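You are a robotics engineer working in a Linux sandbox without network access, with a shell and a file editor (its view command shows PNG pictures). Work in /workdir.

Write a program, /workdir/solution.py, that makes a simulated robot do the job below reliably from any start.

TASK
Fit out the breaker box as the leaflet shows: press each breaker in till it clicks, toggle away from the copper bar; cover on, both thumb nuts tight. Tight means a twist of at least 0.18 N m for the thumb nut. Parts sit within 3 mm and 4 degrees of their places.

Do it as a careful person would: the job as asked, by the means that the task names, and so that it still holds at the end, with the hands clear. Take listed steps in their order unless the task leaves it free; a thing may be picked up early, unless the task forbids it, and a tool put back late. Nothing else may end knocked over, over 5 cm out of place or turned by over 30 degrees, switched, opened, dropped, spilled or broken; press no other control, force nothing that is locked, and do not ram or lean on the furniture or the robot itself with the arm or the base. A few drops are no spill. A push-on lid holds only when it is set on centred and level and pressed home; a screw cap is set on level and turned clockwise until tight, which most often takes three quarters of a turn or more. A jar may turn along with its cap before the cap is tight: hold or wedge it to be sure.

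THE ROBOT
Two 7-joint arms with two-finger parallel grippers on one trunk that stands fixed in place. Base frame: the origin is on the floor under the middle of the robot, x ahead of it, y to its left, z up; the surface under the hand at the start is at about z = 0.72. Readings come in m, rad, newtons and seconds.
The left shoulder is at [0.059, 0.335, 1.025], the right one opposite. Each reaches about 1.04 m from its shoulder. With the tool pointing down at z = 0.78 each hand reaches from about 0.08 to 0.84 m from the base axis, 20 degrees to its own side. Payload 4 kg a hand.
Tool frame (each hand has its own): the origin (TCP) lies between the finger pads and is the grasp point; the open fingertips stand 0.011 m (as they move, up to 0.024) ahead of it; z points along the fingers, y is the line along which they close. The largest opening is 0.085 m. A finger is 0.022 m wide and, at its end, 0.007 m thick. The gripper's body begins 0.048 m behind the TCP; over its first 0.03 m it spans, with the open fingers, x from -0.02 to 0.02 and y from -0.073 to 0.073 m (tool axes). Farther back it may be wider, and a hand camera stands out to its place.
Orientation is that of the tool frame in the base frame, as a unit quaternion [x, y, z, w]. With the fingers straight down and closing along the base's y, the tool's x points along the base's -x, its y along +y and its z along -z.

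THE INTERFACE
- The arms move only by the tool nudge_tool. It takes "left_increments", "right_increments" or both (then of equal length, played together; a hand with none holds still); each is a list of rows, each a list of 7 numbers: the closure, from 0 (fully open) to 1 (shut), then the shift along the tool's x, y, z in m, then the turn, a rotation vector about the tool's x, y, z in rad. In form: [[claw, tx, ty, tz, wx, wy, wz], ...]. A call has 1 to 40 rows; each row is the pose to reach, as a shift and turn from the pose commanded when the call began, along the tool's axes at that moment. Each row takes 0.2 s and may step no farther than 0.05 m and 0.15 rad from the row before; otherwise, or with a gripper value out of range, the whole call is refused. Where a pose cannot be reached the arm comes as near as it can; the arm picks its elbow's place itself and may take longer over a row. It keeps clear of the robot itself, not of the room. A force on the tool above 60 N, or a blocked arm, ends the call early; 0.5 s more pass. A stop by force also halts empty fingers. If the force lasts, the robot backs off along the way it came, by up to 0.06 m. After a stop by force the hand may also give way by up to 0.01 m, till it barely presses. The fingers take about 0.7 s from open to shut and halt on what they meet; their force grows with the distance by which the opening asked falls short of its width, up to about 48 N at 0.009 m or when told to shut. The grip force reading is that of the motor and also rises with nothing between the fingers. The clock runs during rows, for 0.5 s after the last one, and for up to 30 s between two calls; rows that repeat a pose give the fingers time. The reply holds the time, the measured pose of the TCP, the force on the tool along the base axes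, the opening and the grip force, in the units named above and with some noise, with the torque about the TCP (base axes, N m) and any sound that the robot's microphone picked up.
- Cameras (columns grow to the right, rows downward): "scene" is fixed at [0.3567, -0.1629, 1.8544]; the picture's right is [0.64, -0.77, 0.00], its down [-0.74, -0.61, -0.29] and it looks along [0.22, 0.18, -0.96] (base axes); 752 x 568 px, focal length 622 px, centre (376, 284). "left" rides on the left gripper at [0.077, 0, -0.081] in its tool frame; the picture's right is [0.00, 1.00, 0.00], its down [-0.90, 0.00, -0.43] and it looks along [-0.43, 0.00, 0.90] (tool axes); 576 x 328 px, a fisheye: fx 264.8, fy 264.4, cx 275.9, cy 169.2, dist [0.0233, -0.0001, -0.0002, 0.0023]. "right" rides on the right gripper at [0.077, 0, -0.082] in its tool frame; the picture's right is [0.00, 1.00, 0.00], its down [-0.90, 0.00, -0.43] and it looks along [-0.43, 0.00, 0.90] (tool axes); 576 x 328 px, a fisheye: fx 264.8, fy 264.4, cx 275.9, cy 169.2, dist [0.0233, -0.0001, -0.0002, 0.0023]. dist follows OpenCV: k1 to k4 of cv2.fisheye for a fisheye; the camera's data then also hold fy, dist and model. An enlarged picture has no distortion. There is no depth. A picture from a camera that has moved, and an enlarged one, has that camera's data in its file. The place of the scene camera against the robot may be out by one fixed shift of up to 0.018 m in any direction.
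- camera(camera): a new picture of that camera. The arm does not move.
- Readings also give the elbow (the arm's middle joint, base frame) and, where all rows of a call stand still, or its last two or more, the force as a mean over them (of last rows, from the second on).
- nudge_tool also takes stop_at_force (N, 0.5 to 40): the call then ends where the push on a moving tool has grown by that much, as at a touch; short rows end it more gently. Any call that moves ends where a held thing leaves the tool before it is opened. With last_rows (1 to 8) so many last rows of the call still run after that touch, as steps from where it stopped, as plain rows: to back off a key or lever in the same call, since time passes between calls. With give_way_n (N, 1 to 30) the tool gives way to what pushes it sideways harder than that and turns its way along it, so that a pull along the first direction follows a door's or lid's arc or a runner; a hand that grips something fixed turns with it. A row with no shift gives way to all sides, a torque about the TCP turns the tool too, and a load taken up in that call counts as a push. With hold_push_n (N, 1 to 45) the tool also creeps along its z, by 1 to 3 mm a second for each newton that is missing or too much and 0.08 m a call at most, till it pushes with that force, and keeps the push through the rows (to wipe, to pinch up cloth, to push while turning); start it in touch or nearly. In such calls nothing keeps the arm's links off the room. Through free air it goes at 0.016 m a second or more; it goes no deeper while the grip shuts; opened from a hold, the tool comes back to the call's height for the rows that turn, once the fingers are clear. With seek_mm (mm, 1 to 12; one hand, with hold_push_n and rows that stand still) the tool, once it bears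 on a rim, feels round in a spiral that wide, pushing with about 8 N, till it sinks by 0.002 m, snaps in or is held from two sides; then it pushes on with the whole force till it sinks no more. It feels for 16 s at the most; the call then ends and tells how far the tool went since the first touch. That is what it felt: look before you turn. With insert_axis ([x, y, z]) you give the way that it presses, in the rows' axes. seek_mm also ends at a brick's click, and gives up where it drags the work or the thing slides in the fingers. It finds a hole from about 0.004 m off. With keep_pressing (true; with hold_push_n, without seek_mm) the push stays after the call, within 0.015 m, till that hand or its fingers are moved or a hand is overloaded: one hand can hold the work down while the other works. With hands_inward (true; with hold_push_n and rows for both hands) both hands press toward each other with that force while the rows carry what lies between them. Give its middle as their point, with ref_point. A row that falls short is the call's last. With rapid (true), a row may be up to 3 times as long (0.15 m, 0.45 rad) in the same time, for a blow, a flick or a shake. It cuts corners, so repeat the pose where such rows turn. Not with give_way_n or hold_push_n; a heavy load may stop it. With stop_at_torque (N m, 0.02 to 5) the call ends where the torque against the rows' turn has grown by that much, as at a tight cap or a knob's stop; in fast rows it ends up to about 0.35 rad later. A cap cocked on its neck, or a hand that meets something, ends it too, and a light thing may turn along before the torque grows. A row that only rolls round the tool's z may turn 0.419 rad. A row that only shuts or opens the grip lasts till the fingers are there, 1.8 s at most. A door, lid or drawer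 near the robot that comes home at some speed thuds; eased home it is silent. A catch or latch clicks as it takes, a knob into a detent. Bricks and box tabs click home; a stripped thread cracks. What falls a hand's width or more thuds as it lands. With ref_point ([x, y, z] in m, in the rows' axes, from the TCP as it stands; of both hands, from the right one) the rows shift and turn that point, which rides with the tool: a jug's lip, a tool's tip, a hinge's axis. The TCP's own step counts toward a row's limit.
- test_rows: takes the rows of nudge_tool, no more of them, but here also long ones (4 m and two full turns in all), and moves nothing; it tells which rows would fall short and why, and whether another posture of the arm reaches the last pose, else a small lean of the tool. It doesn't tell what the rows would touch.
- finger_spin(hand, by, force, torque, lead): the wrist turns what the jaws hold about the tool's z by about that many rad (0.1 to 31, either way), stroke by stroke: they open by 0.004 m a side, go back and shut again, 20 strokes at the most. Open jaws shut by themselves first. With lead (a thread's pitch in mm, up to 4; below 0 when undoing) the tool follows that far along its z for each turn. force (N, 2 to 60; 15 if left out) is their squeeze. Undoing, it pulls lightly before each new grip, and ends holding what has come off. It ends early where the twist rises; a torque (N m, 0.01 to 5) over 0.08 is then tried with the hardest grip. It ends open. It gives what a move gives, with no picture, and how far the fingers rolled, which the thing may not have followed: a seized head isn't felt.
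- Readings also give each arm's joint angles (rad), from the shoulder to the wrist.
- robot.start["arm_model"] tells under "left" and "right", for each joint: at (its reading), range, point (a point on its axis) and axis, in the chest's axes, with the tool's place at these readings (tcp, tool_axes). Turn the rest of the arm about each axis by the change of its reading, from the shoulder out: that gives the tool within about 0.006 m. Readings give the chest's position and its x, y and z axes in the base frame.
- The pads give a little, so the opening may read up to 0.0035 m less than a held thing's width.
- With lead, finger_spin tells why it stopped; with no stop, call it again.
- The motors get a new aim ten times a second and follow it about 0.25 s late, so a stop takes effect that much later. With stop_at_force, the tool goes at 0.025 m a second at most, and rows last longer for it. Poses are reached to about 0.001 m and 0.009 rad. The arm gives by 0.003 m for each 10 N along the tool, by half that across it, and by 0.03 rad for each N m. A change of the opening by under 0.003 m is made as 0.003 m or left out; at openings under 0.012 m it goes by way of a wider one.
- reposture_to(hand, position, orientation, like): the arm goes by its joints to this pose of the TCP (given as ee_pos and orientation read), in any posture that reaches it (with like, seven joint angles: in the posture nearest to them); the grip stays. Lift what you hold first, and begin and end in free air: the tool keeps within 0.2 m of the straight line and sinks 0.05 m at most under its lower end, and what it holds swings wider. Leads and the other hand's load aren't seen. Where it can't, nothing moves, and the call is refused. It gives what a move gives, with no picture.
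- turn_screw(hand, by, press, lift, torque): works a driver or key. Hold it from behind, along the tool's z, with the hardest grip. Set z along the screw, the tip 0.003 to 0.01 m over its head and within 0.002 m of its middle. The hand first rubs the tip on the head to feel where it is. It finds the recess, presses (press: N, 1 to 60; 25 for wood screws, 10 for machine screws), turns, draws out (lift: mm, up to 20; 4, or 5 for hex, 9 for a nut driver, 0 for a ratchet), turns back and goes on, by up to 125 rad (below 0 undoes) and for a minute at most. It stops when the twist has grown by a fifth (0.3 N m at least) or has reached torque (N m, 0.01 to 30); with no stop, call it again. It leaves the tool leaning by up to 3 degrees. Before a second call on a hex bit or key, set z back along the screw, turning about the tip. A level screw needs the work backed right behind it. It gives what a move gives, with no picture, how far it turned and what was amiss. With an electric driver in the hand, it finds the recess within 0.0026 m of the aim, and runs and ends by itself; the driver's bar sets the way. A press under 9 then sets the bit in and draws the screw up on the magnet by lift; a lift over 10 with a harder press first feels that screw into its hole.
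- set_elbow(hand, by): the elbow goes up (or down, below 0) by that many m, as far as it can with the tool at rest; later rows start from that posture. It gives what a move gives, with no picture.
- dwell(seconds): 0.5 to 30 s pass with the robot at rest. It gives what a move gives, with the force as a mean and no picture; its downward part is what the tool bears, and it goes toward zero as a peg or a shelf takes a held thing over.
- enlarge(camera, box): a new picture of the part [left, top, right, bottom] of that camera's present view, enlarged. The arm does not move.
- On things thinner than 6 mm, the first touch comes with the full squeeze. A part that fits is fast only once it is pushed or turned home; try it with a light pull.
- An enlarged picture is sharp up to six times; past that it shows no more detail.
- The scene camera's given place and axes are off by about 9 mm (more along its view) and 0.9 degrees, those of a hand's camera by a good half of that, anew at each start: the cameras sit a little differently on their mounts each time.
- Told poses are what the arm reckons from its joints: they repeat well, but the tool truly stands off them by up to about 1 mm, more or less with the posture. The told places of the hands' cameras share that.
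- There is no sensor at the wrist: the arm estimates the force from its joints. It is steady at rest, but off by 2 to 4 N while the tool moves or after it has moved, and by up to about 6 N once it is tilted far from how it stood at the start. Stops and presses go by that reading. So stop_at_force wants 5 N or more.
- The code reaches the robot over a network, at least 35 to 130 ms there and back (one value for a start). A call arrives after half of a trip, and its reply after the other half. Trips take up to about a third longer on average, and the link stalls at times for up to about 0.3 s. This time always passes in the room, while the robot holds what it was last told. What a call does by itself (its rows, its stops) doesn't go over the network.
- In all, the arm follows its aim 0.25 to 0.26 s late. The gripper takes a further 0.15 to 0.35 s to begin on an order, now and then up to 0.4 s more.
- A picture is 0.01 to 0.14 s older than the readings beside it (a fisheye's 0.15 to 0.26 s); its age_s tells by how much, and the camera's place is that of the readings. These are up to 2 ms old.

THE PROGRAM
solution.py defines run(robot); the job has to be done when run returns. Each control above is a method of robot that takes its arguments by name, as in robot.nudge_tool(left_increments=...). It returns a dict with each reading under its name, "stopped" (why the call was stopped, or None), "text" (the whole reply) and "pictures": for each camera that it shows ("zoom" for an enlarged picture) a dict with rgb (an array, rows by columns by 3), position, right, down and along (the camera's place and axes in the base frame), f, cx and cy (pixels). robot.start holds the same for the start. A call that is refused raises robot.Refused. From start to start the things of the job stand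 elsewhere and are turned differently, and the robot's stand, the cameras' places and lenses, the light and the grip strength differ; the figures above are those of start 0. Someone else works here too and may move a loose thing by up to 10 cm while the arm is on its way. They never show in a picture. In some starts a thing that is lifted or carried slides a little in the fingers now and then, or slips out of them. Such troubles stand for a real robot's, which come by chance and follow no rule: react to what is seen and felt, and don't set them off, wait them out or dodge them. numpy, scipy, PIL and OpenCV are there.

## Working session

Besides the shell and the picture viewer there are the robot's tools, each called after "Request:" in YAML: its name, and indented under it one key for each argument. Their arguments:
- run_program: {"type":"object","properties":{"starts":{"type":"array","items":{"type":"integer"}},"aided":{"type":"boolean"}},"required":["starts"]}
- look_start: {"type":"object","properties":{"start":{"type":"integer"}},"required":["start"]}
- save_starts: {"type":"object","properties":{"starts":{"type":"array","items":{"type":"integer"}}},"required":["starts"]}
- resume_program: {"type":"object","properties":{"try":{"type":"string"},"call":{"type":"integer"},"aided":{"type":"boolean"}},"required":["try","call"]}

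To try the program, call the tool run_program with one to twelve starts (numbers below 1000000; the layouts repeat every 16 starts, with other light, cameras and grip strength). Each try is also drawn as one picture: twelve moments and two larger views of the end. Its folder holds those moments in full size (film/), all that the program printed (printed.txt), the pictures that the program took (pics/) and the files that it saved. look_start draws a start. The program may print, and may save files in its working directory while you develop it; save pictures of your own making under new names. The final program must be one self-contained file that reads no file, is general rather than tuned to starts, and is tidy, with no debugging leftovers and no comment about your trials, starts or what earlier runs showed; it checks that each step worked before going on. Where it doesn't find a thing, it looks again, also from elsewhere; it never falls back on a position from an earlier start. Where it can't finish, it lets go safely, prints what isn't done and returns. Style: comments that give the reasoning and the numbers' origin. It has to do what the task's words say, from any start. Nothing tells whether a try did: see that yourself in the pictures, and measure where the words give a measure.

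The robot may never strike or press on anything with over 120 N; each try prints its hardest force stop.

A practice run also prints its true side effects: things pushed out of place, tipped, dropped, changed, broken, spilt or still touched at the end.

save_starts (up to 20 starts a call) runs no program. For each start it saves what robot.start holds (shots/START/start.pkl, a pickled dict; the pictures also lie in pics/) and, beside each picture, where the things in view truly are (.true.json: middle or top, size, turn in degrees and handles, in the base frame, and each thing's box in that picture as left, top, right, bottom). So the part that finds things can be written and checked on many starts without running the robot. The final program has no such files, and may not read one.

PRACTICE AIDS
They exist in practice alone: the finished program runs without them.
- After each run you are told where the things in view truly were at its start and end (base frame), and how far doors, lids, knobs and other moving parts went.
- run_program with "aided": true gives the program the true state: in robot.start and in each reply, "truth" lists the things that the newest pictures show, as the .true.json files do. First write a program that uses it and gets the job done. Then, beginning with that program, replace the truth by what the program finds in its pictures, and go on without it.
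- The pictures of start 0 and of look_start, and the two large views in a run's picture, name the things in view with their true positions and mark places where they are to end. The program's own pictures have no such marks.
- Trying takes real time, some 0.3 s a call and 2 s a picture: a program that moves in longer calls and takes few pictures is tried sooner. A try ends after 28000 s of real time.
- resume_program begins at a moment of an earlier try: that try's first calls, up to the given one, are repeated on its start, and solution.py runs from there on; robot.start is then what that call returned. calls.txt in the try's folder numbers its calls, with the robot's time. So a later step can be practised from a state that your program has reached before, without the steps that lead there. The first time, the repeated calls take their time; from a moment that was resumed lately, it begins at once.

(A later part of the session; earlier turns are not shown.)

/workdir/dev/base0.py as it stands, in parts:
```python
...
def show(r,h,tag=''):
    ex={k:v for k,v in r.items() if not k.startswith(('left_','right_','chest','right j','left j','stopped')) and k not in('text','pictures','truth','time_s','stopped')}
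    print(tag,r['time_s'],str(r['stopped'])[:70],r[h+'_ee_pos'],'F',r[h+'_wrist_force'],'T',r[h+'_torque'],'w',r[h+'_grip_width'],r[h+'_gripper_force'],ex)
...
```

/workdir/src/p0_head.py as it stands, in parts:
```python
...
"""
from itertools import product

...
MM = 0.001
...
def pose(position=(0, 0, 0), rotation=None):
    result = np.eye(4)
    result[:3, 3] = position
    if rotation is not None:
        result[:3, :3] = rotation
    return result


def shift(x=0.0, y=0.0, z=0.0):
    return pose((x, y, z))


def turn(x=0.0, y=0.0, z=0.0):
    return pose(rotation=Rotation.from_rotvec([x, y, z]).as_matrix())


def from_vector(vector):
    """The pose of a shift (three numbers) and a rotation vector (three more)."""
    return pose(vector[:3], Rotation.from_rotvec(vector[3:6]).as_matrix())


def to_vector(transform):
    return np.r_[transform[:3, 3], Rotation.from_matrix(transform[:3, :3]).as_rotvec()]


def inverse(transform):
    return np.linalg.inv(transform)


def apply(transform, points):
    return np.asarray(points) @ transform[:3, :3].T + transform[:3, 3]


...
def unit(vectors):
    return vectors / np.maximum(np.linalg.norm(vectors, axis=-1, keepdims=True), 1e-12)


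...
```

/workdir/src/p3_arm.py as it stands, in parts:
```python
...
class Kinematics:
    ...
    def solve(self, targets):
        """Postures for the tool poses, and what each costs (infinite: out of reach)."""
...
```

View /tmp/m.png

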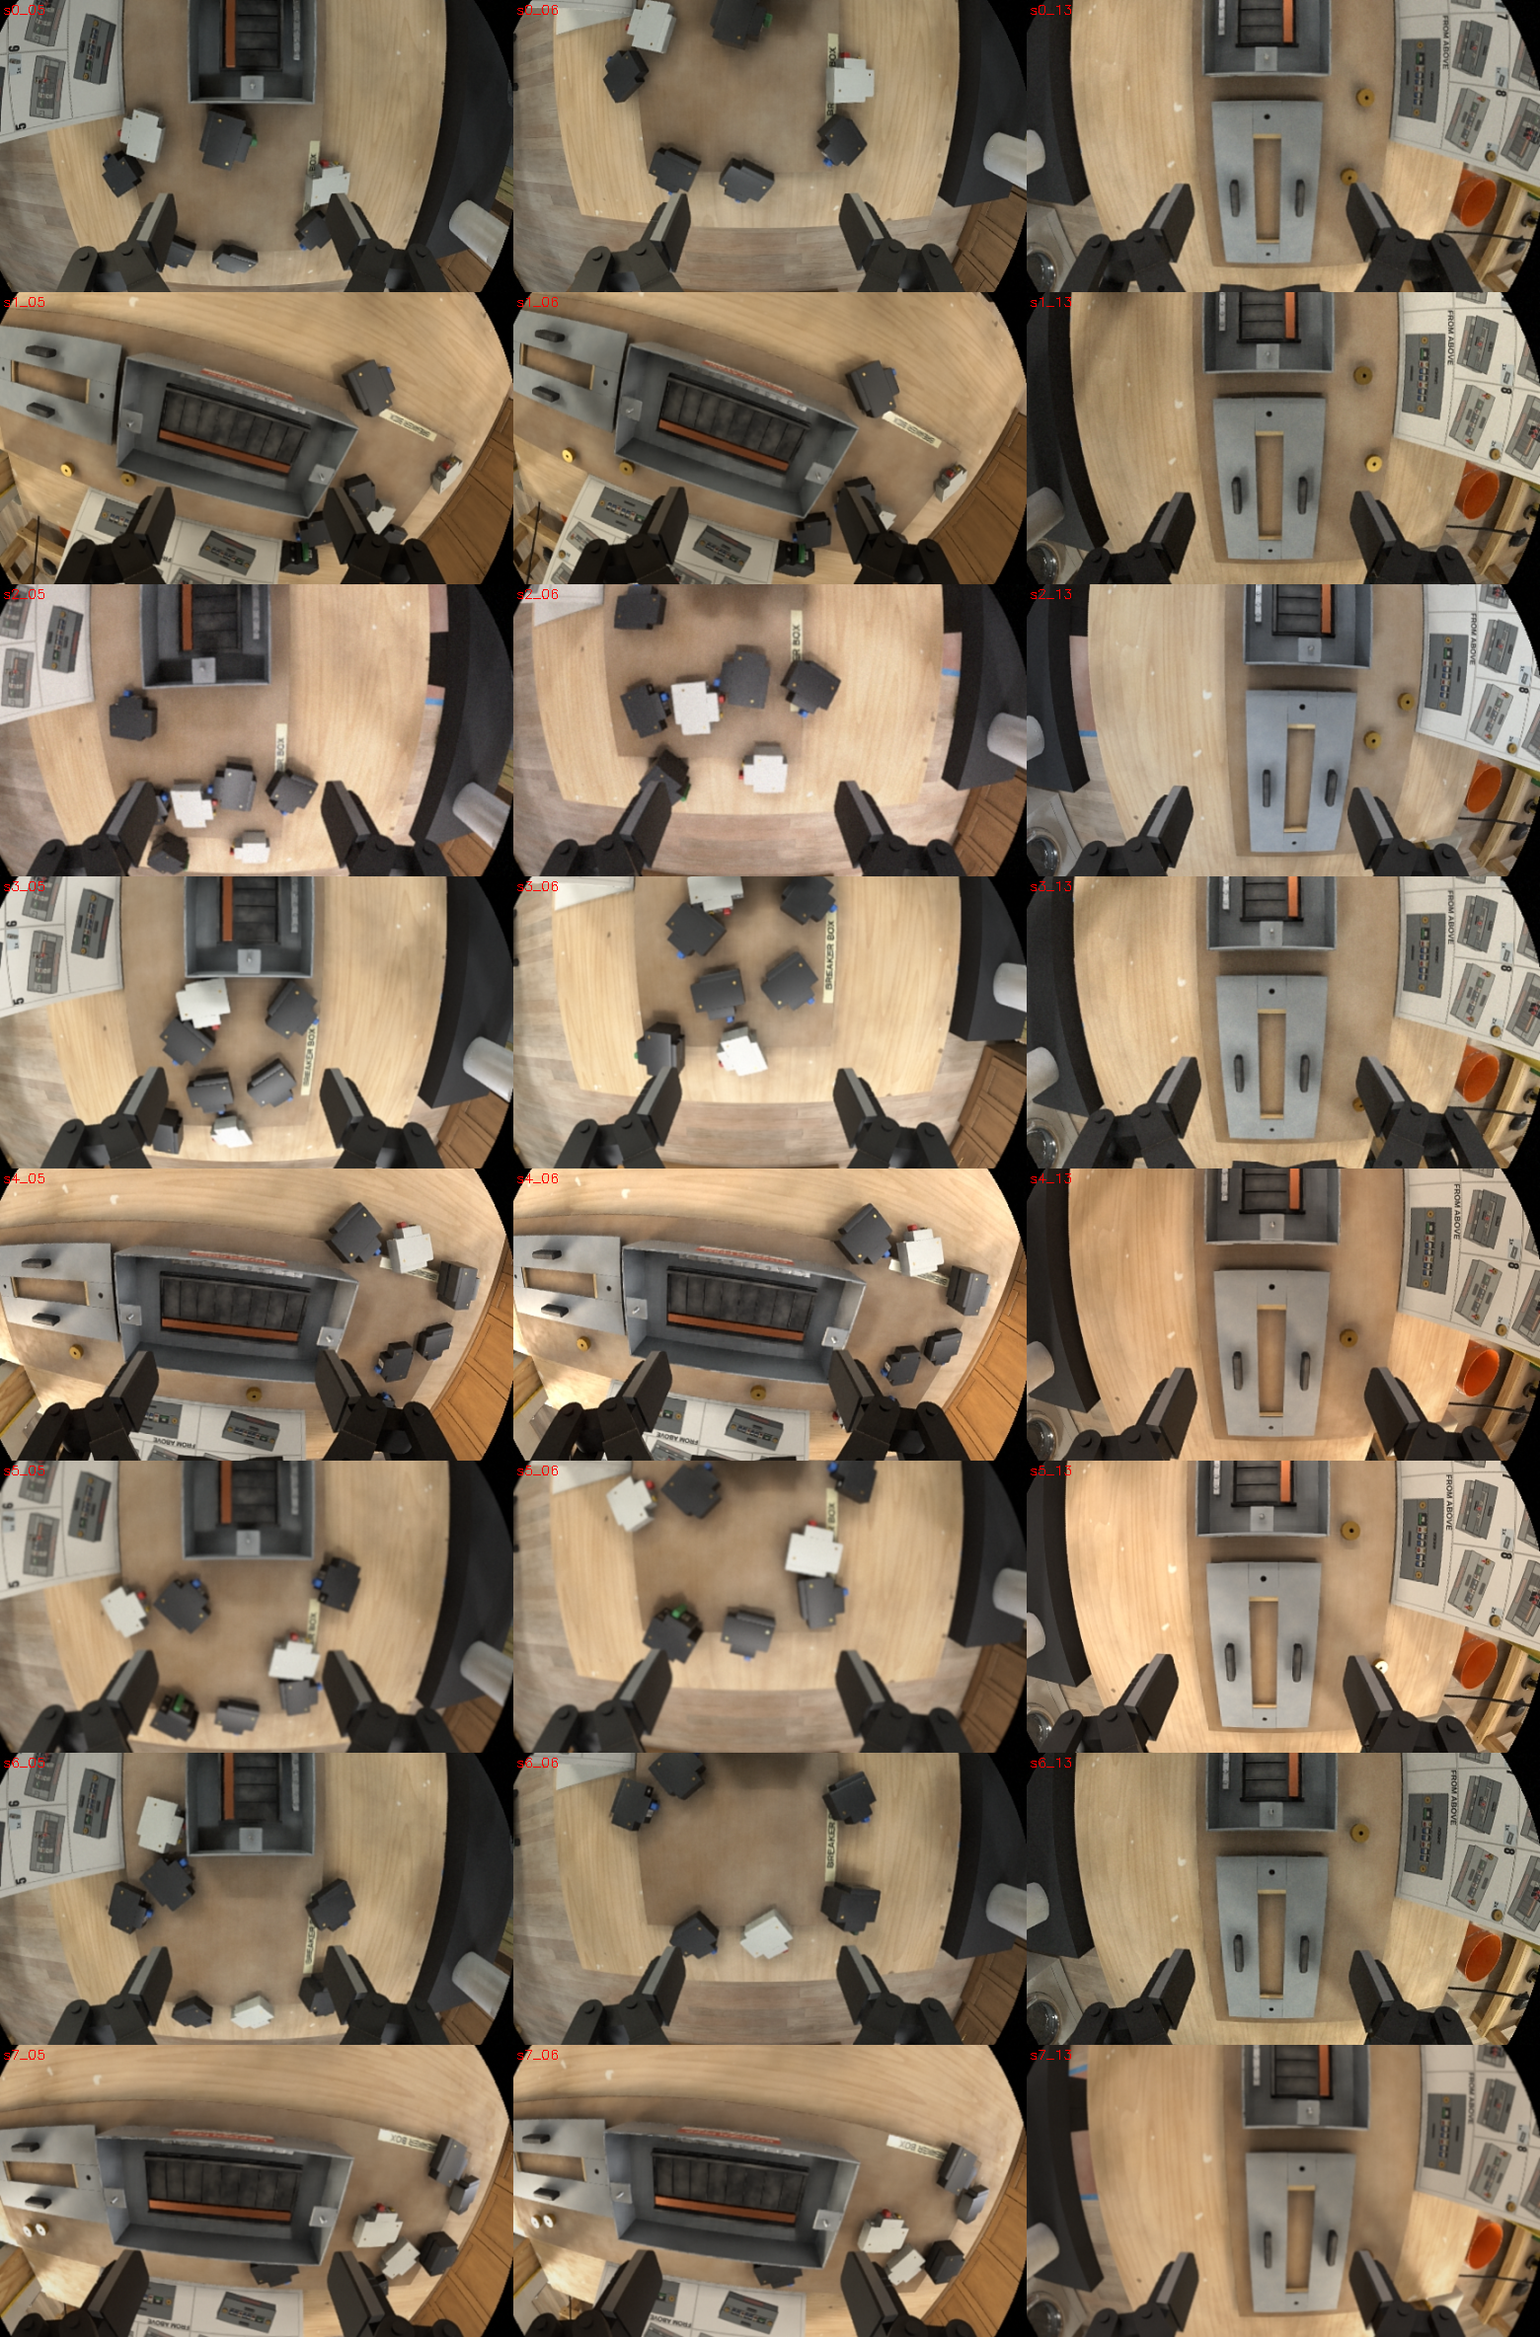

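```bash
cd /workdir; python3 - <<'E'
import pickle,cv2,numpy as np
out=[]
for s,i in ((0,11),(3,15),(5,8)):
    L=pickle.load(open(f'/workdir/runs/008_start{s}/log.pkl','rb'))
    im=L[i]['pic']['rgb'][320:576,:,::-1].astype(np.float32)/255
    im=(im**0.6*255).astype(np.uint8)
    out.append(cv2.resize(im,None,fx=2.2,fy=2.2,interpolation=cv2.INTER_CUBIC))
cv2.imwrite('/tmp/m.png',np.vstack(out[:2]))
E
```

```text
(no output)
```

View /tmp/m.png

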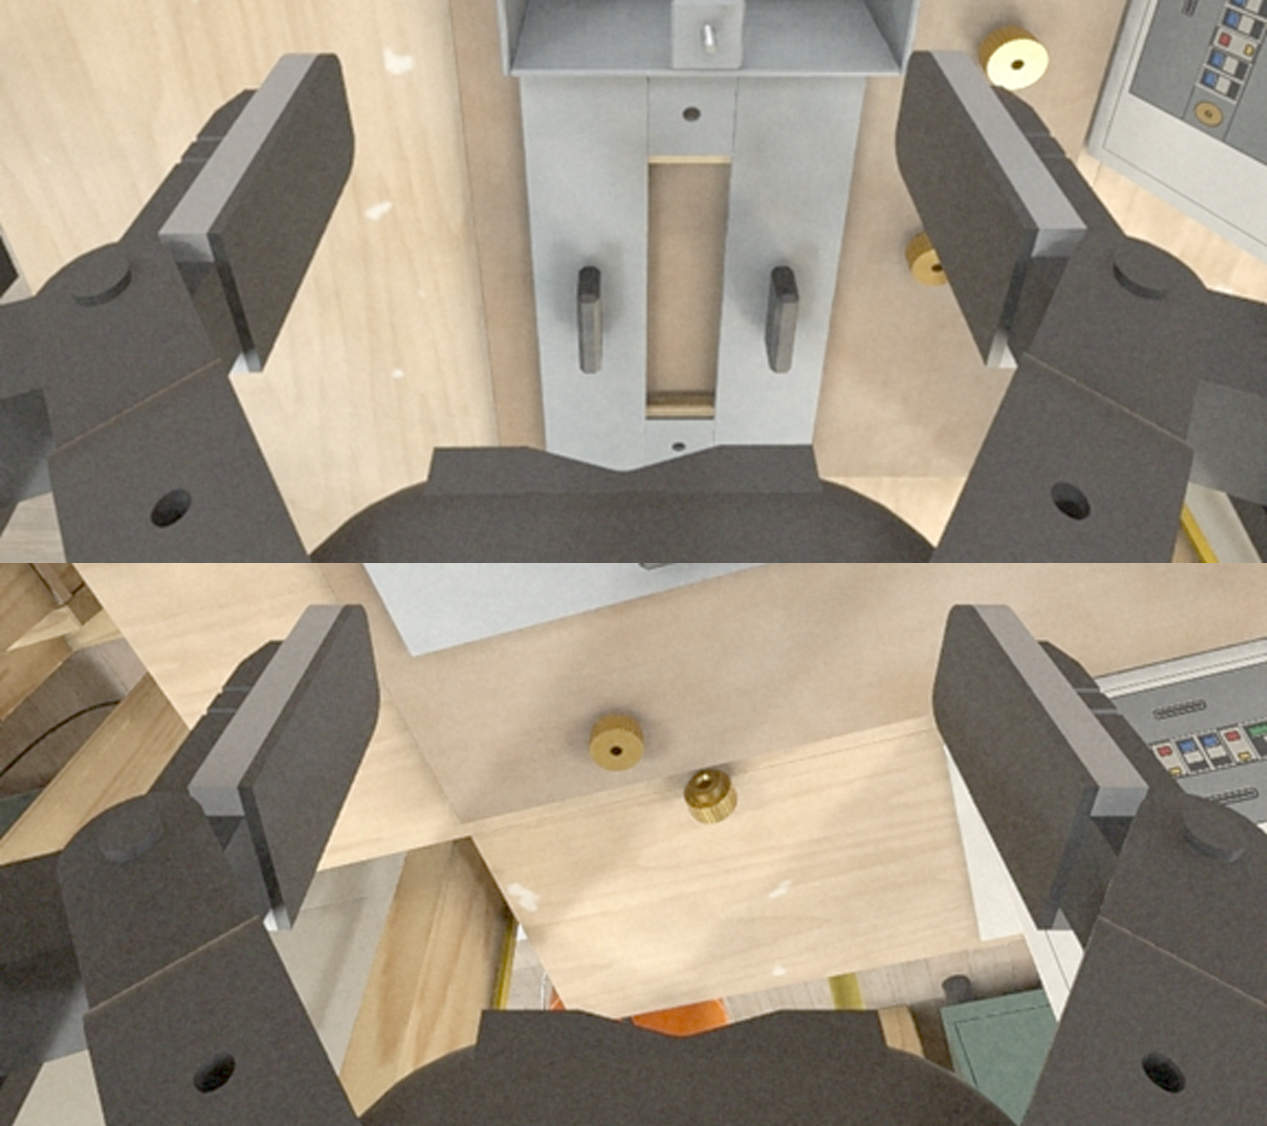

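```bash
cd /workdir; cat > src/p1_shapes.py <<'E'


# ---------------------------------------------------------------------------- shapes

def block(x, y, z):
    return np.array(list(product(x, y, z)), float)


def circle(radius, z, x=0.0, y=0.0, count=16):
    angles = np.arange(count + 1) * 2 * np.pi / count
    return np.c_[x + radius * np.cos(angles), y + radius * np.sin(angles), np.full(count + 1, z)]


def cylinder(radius, z, x=0.0, y=0.0, count=16):
    return np.vstack([circle(radius, level, x, y, count) for level in z])


def mirrored(parts, axis):
    """The parts, and their mirror images across one axis."""
    flip = np.where(np.arange(3) == axis, -1, 1)
    return [np.array(part, float) * sign for part in parts for sign in (1, flip)]


def steps_along(a, b, spacing):
    count = max(1, round(np.linalg.norm(b - a) / spacing))
    return a + (np.arange(count)[:, None] + 0.5) / count * (b - a)


class Shape:
    """A thing as convex solids, each given by its corners in mm.

    Its edges are sampled for the fit to a picture: those of the solids, but for the
    `plain` ones that show none to rely on, and the further `lines`.
    """

    def __init__(self, solids=(), plain=(), lines=(), spacing=4.0):
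        hulls = [ConvexHull(np.array(corners) * MM) for corners in (*solids, *plain)]
        faces = [np.unique(hull.equations.round(7), axis=0) for hull in hulls]
        self.planes = np.vstack(faces)
        self.firsts = np.cumsum([0] + [len(f) for f in faces[:-1]])
        self.corners = np.vstack([hull.points[hull.vertices] for hull in hulls])
        self.bounds = np.array([self.corners.min(axis=0), self.corners.max(axis=0)])
        self.middle = self.bounds.mean(axis=0)
        self.radius = np.linalg.norm(self.corners - self.middle, axis=1).max()
        samples, skin = [np.empty((0, 12))], []
        for index, hull in enumerate(hulls):
            for a, b, first, second in self.edges_of(hull):
                points = steps_along(a, b, spacing * MM)
                skin += [points, [a, b]]
                # Where an edge touches another solid, it is a seam or lies in a dark corner.
                free = np.delete(self.depths(points), index, axis=1).min(axis=1, initial=1) > 0.6 * MM
                if index < len(solids):
                    samples += [np.r_[p, unit(b - a), first, second] for p in points[free]]
        for line in lines:
            line = np.array(line) * MM
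            for a, b in zip(line, line[1:]):
                samples += [np.r_[p, unit(b - a), np.zeros(6)] for p in steps_along(a, b, spacing * MM)]
        self.points, self.tangents, *self.normals = np.split(np.vstack(samples), 4, axis=1)
        self.skin = np.unique(np.vstack(skin).round(5), axis=0)

    @staticmethod
    def edges_of(hull):
        for face, neighbours in enumerate(hull.neighbors):
            for corner, other in enumerate(neighbours):
                first, second = hull.equations[[face, other], :3]
                if face < other and first @ second < 0.9999:
                    yield *hull.points[np.delete(hull.simplices[face], corner)], first, second

    def depths(self, points):
        """How far each point lies outside each solid, at least."""
        return np.maximum.reduceat(points @ self.planes[:, :3].T + self.planes[:, 3], self.firsts, axis=1)

    def hides(self, eye, points, margin=-0.3 * MM):
        """Whether the solids, grown by the margin, lie between the eye and each point."""
        height = self.planes[:, :3] @ eye + self.planes[:, 3] - margin
        rate = (points - eye) @ self.planes[:, :3].T
        crossing = -height / np.where(np.abs(rate) < 1e-12, 1e-12, rate)
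        enter = np.maximum.reduceat(np.where(rate < 0, crossing, 0), self.firsts, axis=1)
        leave = np.minimum.reduceat(np.where(rate < 0, 1, np.minimum(crossing, 1)), self.firsts, axis=1)
        return np.any(enter < leave, axis=1)


# The sizes below were measured in the hand cameras' pictures and with the fingers.
PITCH = 25.4                               # of the slots
BOX_TOP = 66.0
STUD_X, STUD_TOP = 130.0, 77.0
SEAT = 12.0                                # a breaker's base over the box's, once clicked in
SHOULDER, NOSE_TOP = 50.0, 65.5
TOGGLE = np.array([0.0, -10.0, 71.0]) * MM


def breaker_shape(slots):
    """x across its thickness, y toward the notch for the copper bar, z up from its base."""
    half = slots * PITCH / 2 - 0.2
    sides, inset = (-half, half), (2 - half, half - 2)
    return Shape([block(sides, (-37, 37), (8.5, SHOULDER)),
                  np.vstack([block(sides, (-36.5, 21), (6, 8.5)), block(inset, (-35, 20), (0,))]),
                  block((0.3 - half, half - 0.3), (-20, 20), (SHOULDER, NOSE_TOP)),
                  block((4 - half, half - 4), (-15, -5), (NOSE_TOP, 75))])


# x along the slots from left to right, y toward the copper bar, z up from its base.
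BOX = Shape(mirrored([block((-150, 150), (78, 80), (0, BOX_TOP))], 1)
            + mirrored([block((148, 150), (-80, 80), (0, BOX_TOP)),
                        block((116, 148), (-14, 14), (63, 65))], 0)
            + [block((-102, 102), (24, 36), (12, 20))],
            plain=mirrored([block((-104, 104), (38, 43.5), (0, 26))], 1)
            + mirrored([cylinder(3, (65, STUD_TOP), STUD_X, count=8)], 0)
            + [block((-150, 150), (-80, 80), (0, 2)), block((-104, 104), (-38, 38), (0, SEAT))],
            spacing=6)

# The same axes as the box's; z up from its underside.
PLATE, HANDLE_Y, HANDLE_TOP = 2.5, 52.0, 27.0
COVER = Shape(mirrored([block((-153, 153), (21, 83), (0, PLATE)),
                        block((-30, 30), (HANDLE_Y - 6, HANDLE_Y + 6), (PLATE, HANDLE_TOP))], 1)
              + mirrored([block((103, 153), (-21, 21), (0, PLATE))], 0),
              lines=mirrored([circle(4.5, PLATE, STUD_X, count=12)], 0), spacing=6)

# z along the thread, up from the hub's end.
NUT_TOP = 17.0
NUT = Shape([cylinder(13, (6, NUT_TOP), count=24), cylinder(7, (0, 6))],
            lines=[circle(3, NUT_TOP, count=12)])


def fingertip(opening):
    """How far the tips stand ahead of the TCP: each finger swings on a link of 57.15 mm."""
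    return (np.sqrt(57.15 ** 2 - (opening / MM / 2 - 5.44) ** 2) - 32.4) * MM


def gripper_shape(opening):
    """The hand in the tool frame, from its fingertips back to the wrist."""
    y, tip = opening / MM / 2, fingertip(opening) / MM
    finger = [block((-11, 11), (y, y + 7.5), (tip - 37.5, tip)),
              block((-7.5, 7.5), (y + 7.5, y + 12.5), (tip - 44, tip - 6)),
              np.vstack([block((-19.5, 19.5), (y + 2, y + 28), (tip - 44,)),
                         block((-19.5, 19.5), (5, 67), (-92, -76))])]
    body = [block((-20, 20), (-41, 41), (-100, -48)),
            cylinder(38, (-100, -140), count=12),
            block((-54, -28), (-15, 15), (-118, -82)),
            block((0, 82), (-48, 48), (-165, -137)),
            cylinder(55, (-140, -360), count=12)]
    camera = block((62, 100), (-16, 16), (-120, -84))
    return Shape(plain=mirrored(finger, 1) + body + [camera], spacing=10)
E
cat > src/p2_vision.py <<'E'


# ---------------------------------------------------------------------------- seeing

def told_camera(picture):
    axes = np.array([picture["right"], picture["down"], picture["along"]]).T
    return pose(picture["position"], Rotation.from_matrix(axes).as_matrix())


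class View:
    """A hand camera's picture, with the way from points to its pixels and back."""

    # Brightness, red against blue, green against both. Colour counts for more than
    # brightness, as a shadow's edge has none.
    CHANNELS = np.float32([[1 / 3, 1 / 3, 1 / 3], [0.9, 0, -0.9], [-0.5, 1, -0.5]])

    def __init__(self, picture, hand):
        self.hand, self.told = hand, told_camera(picture)
        self.tool = self.told @ inverse(hand.lens)
        self.focal = np.array([picture["f"], picture.get("fy", picture["f"])])
        self.centre = np.array([picture["cx"], picture["cy"]]) - 0.5
        self.distortion = picture.get("dist")
        self.rgb = cv2.GaussianBlur(np.float32(picture["rgb"]), (0, 0), 0.7)
        self.size = np.array(self.rgb.shape[1::-1])
        self.gripper = gripper_shape(hand.read("grip_width"))

    @property
    def camera(self):
        return self.told @ self.hand.mount

    def bend(self, angle):
        return angle * np.polyval(np.r_[self.distortion[::-1], 1], angle ** 2)

    def pixels(self, local):
        """Pixels of points in the camera's frame."""
        across, depth = local[..., :2], local[..., 2:]
        if self.distortion is None:
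            return across / np.maximum(depth, 1e-4) * self.focal + self.centre
        angle = np.arctan2(np.linalg.norm(across, axis=-1, keepdims=True), depth)
        return unit(across) * self.bend(angle) * self.focal + self.centre

    def project(self, points):
        return self.pixels(apply(inverse(self.camera), points))

    def rays(self, pixels):
        across = (np.asarray(pixels) - self.centre) / self.focal
        radius = np.linalg.norm(across, axis=-1, keepdims=True)
        if self.distortion is None:
            angle = np.arctan(radius)
        else:
            table = np.linspace(0, 1.5, 200)
            angle = np.interp(radius, self.bend(table), table)
        return np.concatenate([unit(across) * np.sin(angle), np.cos(angle)], -1) @ self.camera[:3, :3].T

    def ground(self, pixels, height):
        """Where the pixels' rays come down to a height."""
        eye, rays = self.camera[:3, 3], self.rays(pixels)
        return eye + rays * (height - eye[2]) / np.minimum(rays[..., 2:], -0.05)

    def framed(self, points):
        """Whether the points lie in the picture; the fisheye's ends 60 degrees off its axis."""
        local = apply(inverse(self.camera), points)
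        pixels = self.pixels(local)
        return (np.all((pixels > 3) & (pixels < self.size - 4), axis=-1)
                & (unit(local)[..., 2] > 0.52))

    def shows(self, points, others=()):
        """Whether the points lie in the picture and behind neither the hand nor a thing."""
        eye, seen = self.camera[:3, 3], self.framed(points)
        for shape, place, margin in [(self.gripper, self.tool, 1.0 * MM),
                                     *((thing.shape, thing.pose, 0.0) for thing in others)]:
            back = inverse(place)
            seen[seen] = ~shape.hides(apply(back, eye), apply(back, points[seen]), margin)
        return seen

    def sample(self, image, pixels):
        flat = np.float32(pixels).reshape(len(pixels), -1, 2)
        values = cv2.remap(image, flat, None, cv2.INTER_LINEAR, borderMode=cv2.BORDER_REPLICATE)
        return values.reshape(pixels.shape[:-1] + image.shape[2:])

    def visible_edges(self, shape, place, others):
        """The indices of the shape's edge samples that this view should show."""
        eye = apply(inverse(place), self.camera[:3, 3])
        sight = unit(eye - shape.points)
        first, second = (np.sum(normal * sight, axis=1) for normal in shape.normals)
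        sharp = np.sum(shape.normals[0] * shape.normals[1], axis=1) < 0.8
        # A crease shows if a face beside it does, a round surface only at its outline.
        shown = (first * second <= 0) | (sharp & (np.minimum(first, second) > 0.15))
        shown &= np.abs(np.sum(shape.tangents * sight, axis=1)) < 0.95
        index = np.flatnonzero(shown)
        index = index[~shape.hides(eye, shape.points[index])]
        points = apply(place, shape.points[index])
        return index[self.framed(points) if others is None else self.shows(points, others)]

    def match(self, shape, place, index, reach):
        """Looks across each edge sample, as far as reach, for the picture's own edge.

        Gives the samples in the camera's frame, the direction looked in, the distance
        found along it, that distance's standard error, and how clear the edge is (0 to 1).
        """
        relative = inverse(self.camera) @ place
        local = apply(relative, shape.points[index])
        tangents = shape.tangents[index] @ relative[:3, :3].T
        across = unit(np.cross(tangents, local))
        pixels = self.pixels(local)
        along = unit(self.pixels(local + 1e-4 * tangents) - pixels)
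        normal = along[:, ::-1] * [1, -1]
        scale = np.sum((self.pixels(local + 1e-4 * across) - pixels) * normal, axis=1) / 1e-4
        normal, scale = normal * np.sign(scale)[:, None], np.abs(scale)
        span = np.maximum(reach * scale, 2.0)
        stride = np.maximum(span / 14, 0.75)[:, None]
        offsets = np.arange(-16, 17) * stride
        grid = (pixels[:, None, None] + offsets[:, :, None, None] * normal[:, None, None]
                + np.array([-1.5, 0, 1.5])[:, None] * along[:, None, None])
        profile = self.sample(self.rgb, grid).mean(axis=2) @ self.CHANNELS.T
        change = profile[:, 2:] - profile[:, :-2]
        strength = np.linalg.norm(change, axis=2)
        middle, left, right = strength[:, 1:-1], strength[:, :-2], strength[:, 2:]
        # Contrast is taken against the local brightness, so black on dark grey counts too.
        contrast = middle / (profile[:, 2:-2, 0] + 40)
        clear = np.clip((contrast - 0.025) / 0.1, 0, None) ** 0.5
        nearness = np.exp(-0.7 * (offsets[:, 2:-2] / span[:, None]) ** 2)
        merit = clear * nearness * ((middle >= left) & (middle > right)
                                    & (np.abs(offsets[:, 2:-2]) <= span[:, None]))
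        best = np.arange(len(index)), merit.argmax(axis=1)
        fraction = 0.5 * (right - left)[best] / np.maximum((2 * middle - left - right)[best], 1e-3)
        found = offsets[:, 2:-2][best] + np.clip(fraction, -0.5, 0.5) * stride[:, 0]
        # Half a pixel, and 0.3 mm for the model and for the arm's own reckoning.
        error = np.hypot(0.5 / scale, 0.3 * MM)
        return local, across, found / scale, error, np.minimum(clear[best], 1) * (merit[best] > 0)


def weights(distance, error, clear, reach):
    """Least-squares weights that let go of the edges which don't go with the rest."""
    return clear / error ** 2 / (1 + (distance / np.maximum(1.5 * error, 0.3 * reach)) ** 2) ** 2


def moved(place, step, pivot):
    """A pose shifted, and turned about a point of its own, along the base's axes."""
    centre = shift(*apply(place, pivot))
    return centre @ from_vector(step) @ inverse(centre) @ place


def fit(shape, place, views, leeway, reaches, others=()):
    """Moves a shape till its edges lie on those in the views.

    leeway: how far (one sigma) it may lie off the given place, along and about the base's
    axes. reaches: how far to look for the edges, round by round, in mm.
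    Gives the pose and the share of the visible edges that the pictures bear out.
    """
    stiffness, total, support = np.diag(1 / np.square(leeway)), np.zeros(6), 0.0
    for reach in np.array(reaches) * MM:
        shown = [(view, view.visible_edges(shape, place, others)) for view in views]
        shown = [(view, index) for view, index in shown if len(index) >= 8]
        if not shown:
            return place, 0.0
        parts = []
        for view, index in shown:
            local, across, *rest = view.match(shape, place, index, reach)
            lever = apply(view.camera, local) - apply(place, shape.middle)
            across = across @ view.camera[:3, :3].T
            parts.append(np.column_stack([across, np.cross(lever, across), *rest]))
        table = np.vstack(parts)
        jacobian, (distance, error, clear) = table[:, :6], table[:, 6:].T
        step = np.zeros(6)
        for softness in (3.0, 1.5, 1.0, 1.0):
            left = distance - jacobian @ step
            # Samples along one edge share their errors, so each counts for a fifth.
            weighted = jacobian.T * weights(left, error, clear, reach * softness) / 5
            step = np.linalg.solve(weighted @ jacobian + stiffness, weighted @ distance - stiffness @ total)
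        place, total = moved(place, step, shape.middle), total + step
        support = np.mean(clear * (np.abs(distance - jacobian @ step) < 2 * error))
    return place, support
E
cat > dev/lib.py <<'E'
import pickle,sys,time
src=''.join(open(f'/workdir/src/{f}').read() for f in ('p0_head.py','p1_shapes.py','p2_vision.py'))
exec(compile(src,'sol','exec'))
np.set_printoptions(precision=2,suppress=True,linewidth=170)
class FakeHand:
    def __init__(s,name,lens): s.name=name; s.lens=lens; s.mount=np.eye(4); s.w=0.085
    def read(s,k): return s.w
class T:
    def __init__(s,shape,pose): s.shape=shape; s.pose=pose
def load(run):
    L=pickle.load(open(f'/workdir/runs/{run}/log.pkl','rb')); H={}; V=[]
    for l in L[1:]:
        if l['hand'] not in H: H[l['hand']]=FakeHand(l['hand'],inverse(l['tool'])@told_camera(l['pic']))
        h=H[l['hand']]; h.w=l['width']; v=View(l['pic'],h); v.tag=l['tag']; v.raw=l['pic']['rgb']; V.append(v)
    return L[0]['truth'],H,V
def draw(v,items,scale=2,others=(),gamma=0.7,crop=None):
    im=(255*(v.raw[:,:,::-1]/255.)**gamma).astype(np.uint8)
    im=cv2.resize(im,None,fx=scale,fy=scale,interpolation=cv2.INTER_CUBIC); allp=[]
    for k,(shape,place) in enumerate(items):
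        idx=v.visible_edges(shape,place,others)
        px=(v.project(apply(place,shape.points[idx]))+.5)*scale-.5; allp.append(px)
        for p in px: cv2.circle(im,tuple((p*16).astype(int)),14,[(0,0,255),(0,255,0),(255,0,255),(0,255,255),(255,255,0)][k%5],-1,cv2.LINE_AA,4)
    if crop is not None:
        p=np.vstack(allp)
        if len(p):
            a=np.maximum(p.min(0)-crop,0).astype(int); b=(p.max(0)+crop).astype(int); im=im[a[1]:b[1],a[0]:b[0]]
    return im
def tile(ims,cols,w,path='/tmp/m.png'):
    ims=[cv2.resize(i,None,fx=w/max(i.shape[1],1),fy=w/max(i.shape[1],1),interpolation=cv2.INTER_AREA) for i in ims]
    ims=[np.pad(i[:,:w],((0,0),(0,max(0,w-i.shape[1])),(0,0))) for i in ims]
    rows=[]
    for i in range(0,len(ims),cols):
        r=ims[i:i+cols]; h=max(x.shape[0] for x in r)
        rows.append(np.hstack([np.pad(x,((0,h-x.shape[0]),(0,0),(0,0))) for x in r]+[np.zeros((h,w,3),np.uint8)]*(cols-len(r))))
    cv2.imwrite(path,np.vstack(rows))
def true_box(truth):
    c=[t for t in truth if t['name']=='breaker box'][0]['centre']
    return shift(c[0],c[1],0.732)@turn(z=-np.pi/2)
E
cat > /tmp/t1.py <<'E'
exec(open('/workdir/dev/lib.py').read())
truth,H,V=load('008_start0')
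B=true_box(truth); ims=[]
for v in (V[0],V[10]):
    t=time.time()
    P,s=fit(BOX,B,[v],[.01,.01,.01,.02,.02,.02],[12,12,8,5,3,2,1.5,1.5])
    print(to_vector(inverse(B)@P)*1e3,s,time.time()-t)
    ims.append(draw(v,[(BOX,P)],3,crop=30))
cv2.imwrite('/tmp/m.png',ims[0]); cv2.imwrite('/tmp/m2.png',ims[1])
print(H['left'].lens,H['right'].lens, len(BOX.points),len(gripper_shape(.05).skin))
E
python3 /tmp/t1.py
```

```text
[ -2.13   3.22  -9.53 -36.89 -14.27 -11.2 ] 0.6867518227340447 0.027764320373535156
[ -0.09  -3.14 -10.58  -7.34  -5.09  -0.41] 0.9708498079234209 0.02238607406616211
[[-0.   -0.9  -0.43  0.08]
 [ 1.   -0.   -0.    0.  ]
 [ 0.   -0.43  0.9  -0.08]
 [ 0.    0.    0.    1.  ]] [[-0.   -0.9  -0.43  0.08]
 [ 1.   -0.   -0.   -0.  ]
 [ 0.   -0.43  0.9  -0.08]
 [ 0.    0.    0.    1.  ]] 448 1064
```

View /tmp/m.png

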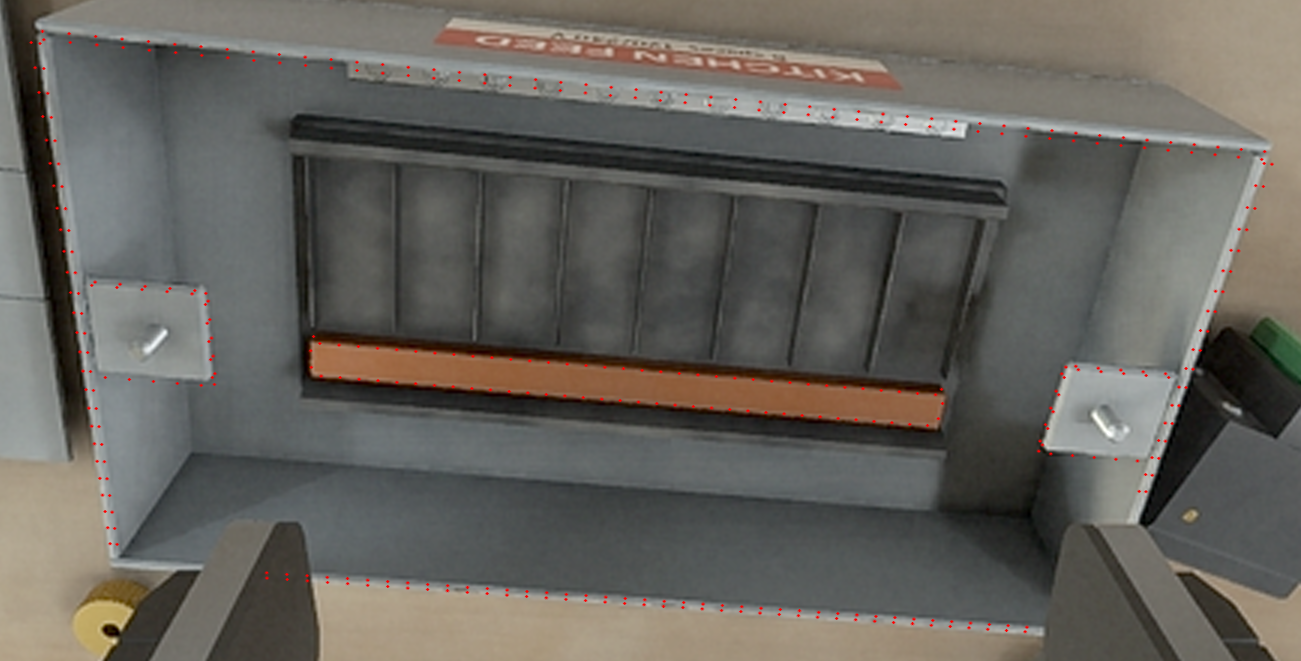

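```bash
cd /workdir; cat > /tmp/t2.py <<'E'
exec(open('/workdir/dev/lib.py').read())
def cal(h,views,B,reaches,shape=None):
    shape=shape or BOX
    stiff=np.diag(1/np.square([.007]*3+[.01]*3))
    for reach in np.array(reaches)*MM:
        parts=[]
        for v in views:
            idx=v.visible_edges(shape,B,())
            if len(idx)<8: continue
            local,across,*rest=v.match(shape,B,idx,reach)
            parts.append(np.column_stack([-across,-np.cross(local,across),*rest]))
        t=np.vstack(parts); J=t[:,:6]; d,e,c=t[:,6:].T; step=np.zeros(6)
        for soft in (3,1.5,1,1):
            W=J.T*weights(d-J@step,e,c,reach*soft)/5
            step=np.linalg.solve(W@J+stiff,W@d-stiff@to_vector(h.mount))
        h.mount=h.mount@from_vector(step)
    return np.mean(c*(np.abs(d-J@step)<2*e))
if __name__=='__main__':
  out={}
  for s in range(8):
    truth,H,V=load(f'008_start{s}'); B=true_box(truth)
    for n,h in H.items():
        vs=[v for v in V if v.hand is h and v.tag=='box']; best=[]
        for dz in (-.008,0,.008):
          for dy in (-.006,0,.006):
            h.mount=shift(0,dy,dz); sup=cal(h,vs,B,[12,12,8,5,3,2,1.5,1.5]); best.append((sup,h.mount))
        sup,h.mount=max(best,key=lambda b:b[0]); out[s,n]=h.mount
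        print(s,n,to_vector(h.mount)*1e3,round(sup,2),[round(b[0],2) for b in best][:9].count(round(sup,2)), h.lens[:3,3]*1e3)
  pickle.dump(out,open('/tmp/mounts.pkl','wb'))
E
python3 /tmp/t2.py
```

```text
Traceback (most recent call last):
  File "/tmp/t2.py", line 26, in <module>
    h.mount=shift(0,dy,dz); sup=cal(h,vs,B,[12,12,8,5,3,2,1.5,1.5]); best.append((sup,h.mount))
                                ~~~^^^^^^^^^^^^^^^^^^^^^^^^^^^^^^^^
  File "/tmp/t2.py", line 12, in cal
    t=np.vstack(parts); J=t[:,:6]; d,e,c=t[:,6:].T; step=np.zeros(6)
ValueError: need at least one array to concatenate
```

```bash
cd /workdir; python3 - <<'E'
import re
p='src/p1_shapes.py'; s=open(p).read()
i=s.index('def gripper_shape')
s=s[:i]+'''@lru_cache(maxsize=None)
def gripper_shape(millimetres):
    """The fingers at an opening, and the palm, in the tool frame."""
    y, tip = millimetres / 2, fingertip(millimetres * MM) / MM
    finger = [block((-11, 11), (y, y + 7.5), (tip - 37.5, tip)),
              block((-7.5, 7.5), (y + 7.5, y + 12.5), (tip - 44, tip - 6)),
              np.vstack([block((-19.5, 19.5), (y + 2, y + 28), (tip - 44,)),
                         block((-19.5, 19.5), (5, 67), (-92, -76))])]
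    return Shape(plain=mirrored(finger, 1) + [block((-20, 20), (-41, 41), (-100, -48))], spacing=10)


# What lies behind the palm: its housing, the camera with its bracket, and the wrist.
WRIST = Shape(plain=[cylinder(38, (-100, -140), count=12), block((-54, -28), (-15, 15), (-118, -82)),
                     block((62, 100), (-16, 16), (-120, -80)), block((0, 82), (-48, 48), (-165, -137)),
                     cylinder(55, (-140, -360), count=12)], spacing=30)
'''
open(p,'w').write(s)
p='src/p0_head.py'; s=open(p).read()
s=s.replace("from itertools import product","from functools import lru_cache\nfrom itertools import product")
open(p,'w').write(s)
p='src/p2_vision.py'; s=open(p).read()
s=s.replace('gripper_shape(hand.read("grip_width"))','gripper_shape(round(hand.read("grip_width") / MM))')
open(p,'w').write(s)
E
python3 /tmp/t2.py
```

```text
0 left [ -6.26  -0.9  -11.49  -3.9   11.7   -6.03] 0.89 6 [ 77.48   0.33 -80.45]
0 right [-0.09  3.91 -8.47 -1.46  9.71  2.65] 0.89 7 [ 77.22  -0.34 -81.04]
1 left [ -3.31  -3.42 -11.99  -6.03   5.67  -8.55] 0.92 2 [ 76.38  -0.08 -80.35]
1 right [ 0.31 -3.5  -5.6   1.21 -1.56  5.59] 0.86 2 [ 76.68   0.29 -80.46]
2 left [ 3.08 -1.84  0.14 -4.17  7.06 10.53] 0.82 9 [ 76.79  -0.44 -80.25]
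2 right [-1.29 -4.87 -5.04  3.71  5.77 -7.01] 0.91 9 [ 76.89  -0.13 -80.8 ]
3 left [  1.65  -0.58  -8.47 -10.98  -5.87  -6.33] 0.89 9 [ 77.24   0.61 -80.4 ]
3 right [-4.18  5.86 -6.02 -0.67  1.97 -0.72] 0.85 9 [ 77.05   0.04 -80.91]
4 left [ 5.62  5.05 -5.29 -2.75  2.57 11.39] 0.89 8 [ 77.44   0.13 -80.3 ]
4 right [-4.14 -1.53  5.68 -5.49  0.71 -3.18] 0.88 9 [ 76.78  -0.16 -80.85]
5 left [ 3.04  2.45  0.01 -1.6  -0.97  2.54] 0.82 2 [ 76.28   0.29 -80.29]
5 right [ 2.31  0.77  3.88  0.14 14.54  3.67] 0.88 9 [ 76.65  -0.6  -81.05]
6 left [  1.08  -1.77 -10.2   -3.05  -6.81   3.77] 0.88 9 [ 76.39  -0.01 -79.91]
6 right [  0.13  -3.03  -5.6   -5.47 -10.25  -6.37] 0.87 9 [ 76.67  -0.09 -80.69]
7 left [  4.12  -9.5   12.19 -22.45  -4.69   1.29] 0.66 3 [ 76.41   0.28 -80.65]
7 right [ 0.6  -8.02 -8.53 -3.56  0.09  7.11] 0.8 9 [ 76.87   0.14 -80.67]
```

```bash
cd /workdir; cat > /tmp/t3.py <<'E'
exec(open('/workdir/dev/lib.py').read())
M=pickle.load(open('/tmp/mounts.pkl','rb'))
y=42.5; tip=11
lines={'A':[(-11,y,tip-35),(-11,y,tip-8)],'B':[(-4,y,tip),(4,y,tip)],'C':[(11,y+7.5,tip-14),(11,y+7.5,tip-6)],'D':[(9.5,y+1,tip-1.5),(9.5,y+6.5,tip-1.5)],
 'E':[(11,y+1.3,tip-35),(11,y+1.3,tip-8)],'P':[(20,10,-48),(20,17,-48)]}
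F=Shape(plain=[block((0,1),(0,1),(-200,-199))],lines=mirrored(lines.values(),1),spacing=1)
ims=[]
for s,n in ((0,'right'),(2,'right'),(3,'left'),(6,'left')):
    truth,H,V=load(f'008_start{s}'); H[n].mount=M[s,n]
    v=[v for v in V if v.hand is H[n] and v.tag=='box'][1]
    ims.append(draw(v,[(F,v.tool)],3,others=None,gamma=0.6)[1000:1680,200:1520])
tile(ims,2,780)
E
python3 /tmp/t3.py
```

```text
(no output)
```

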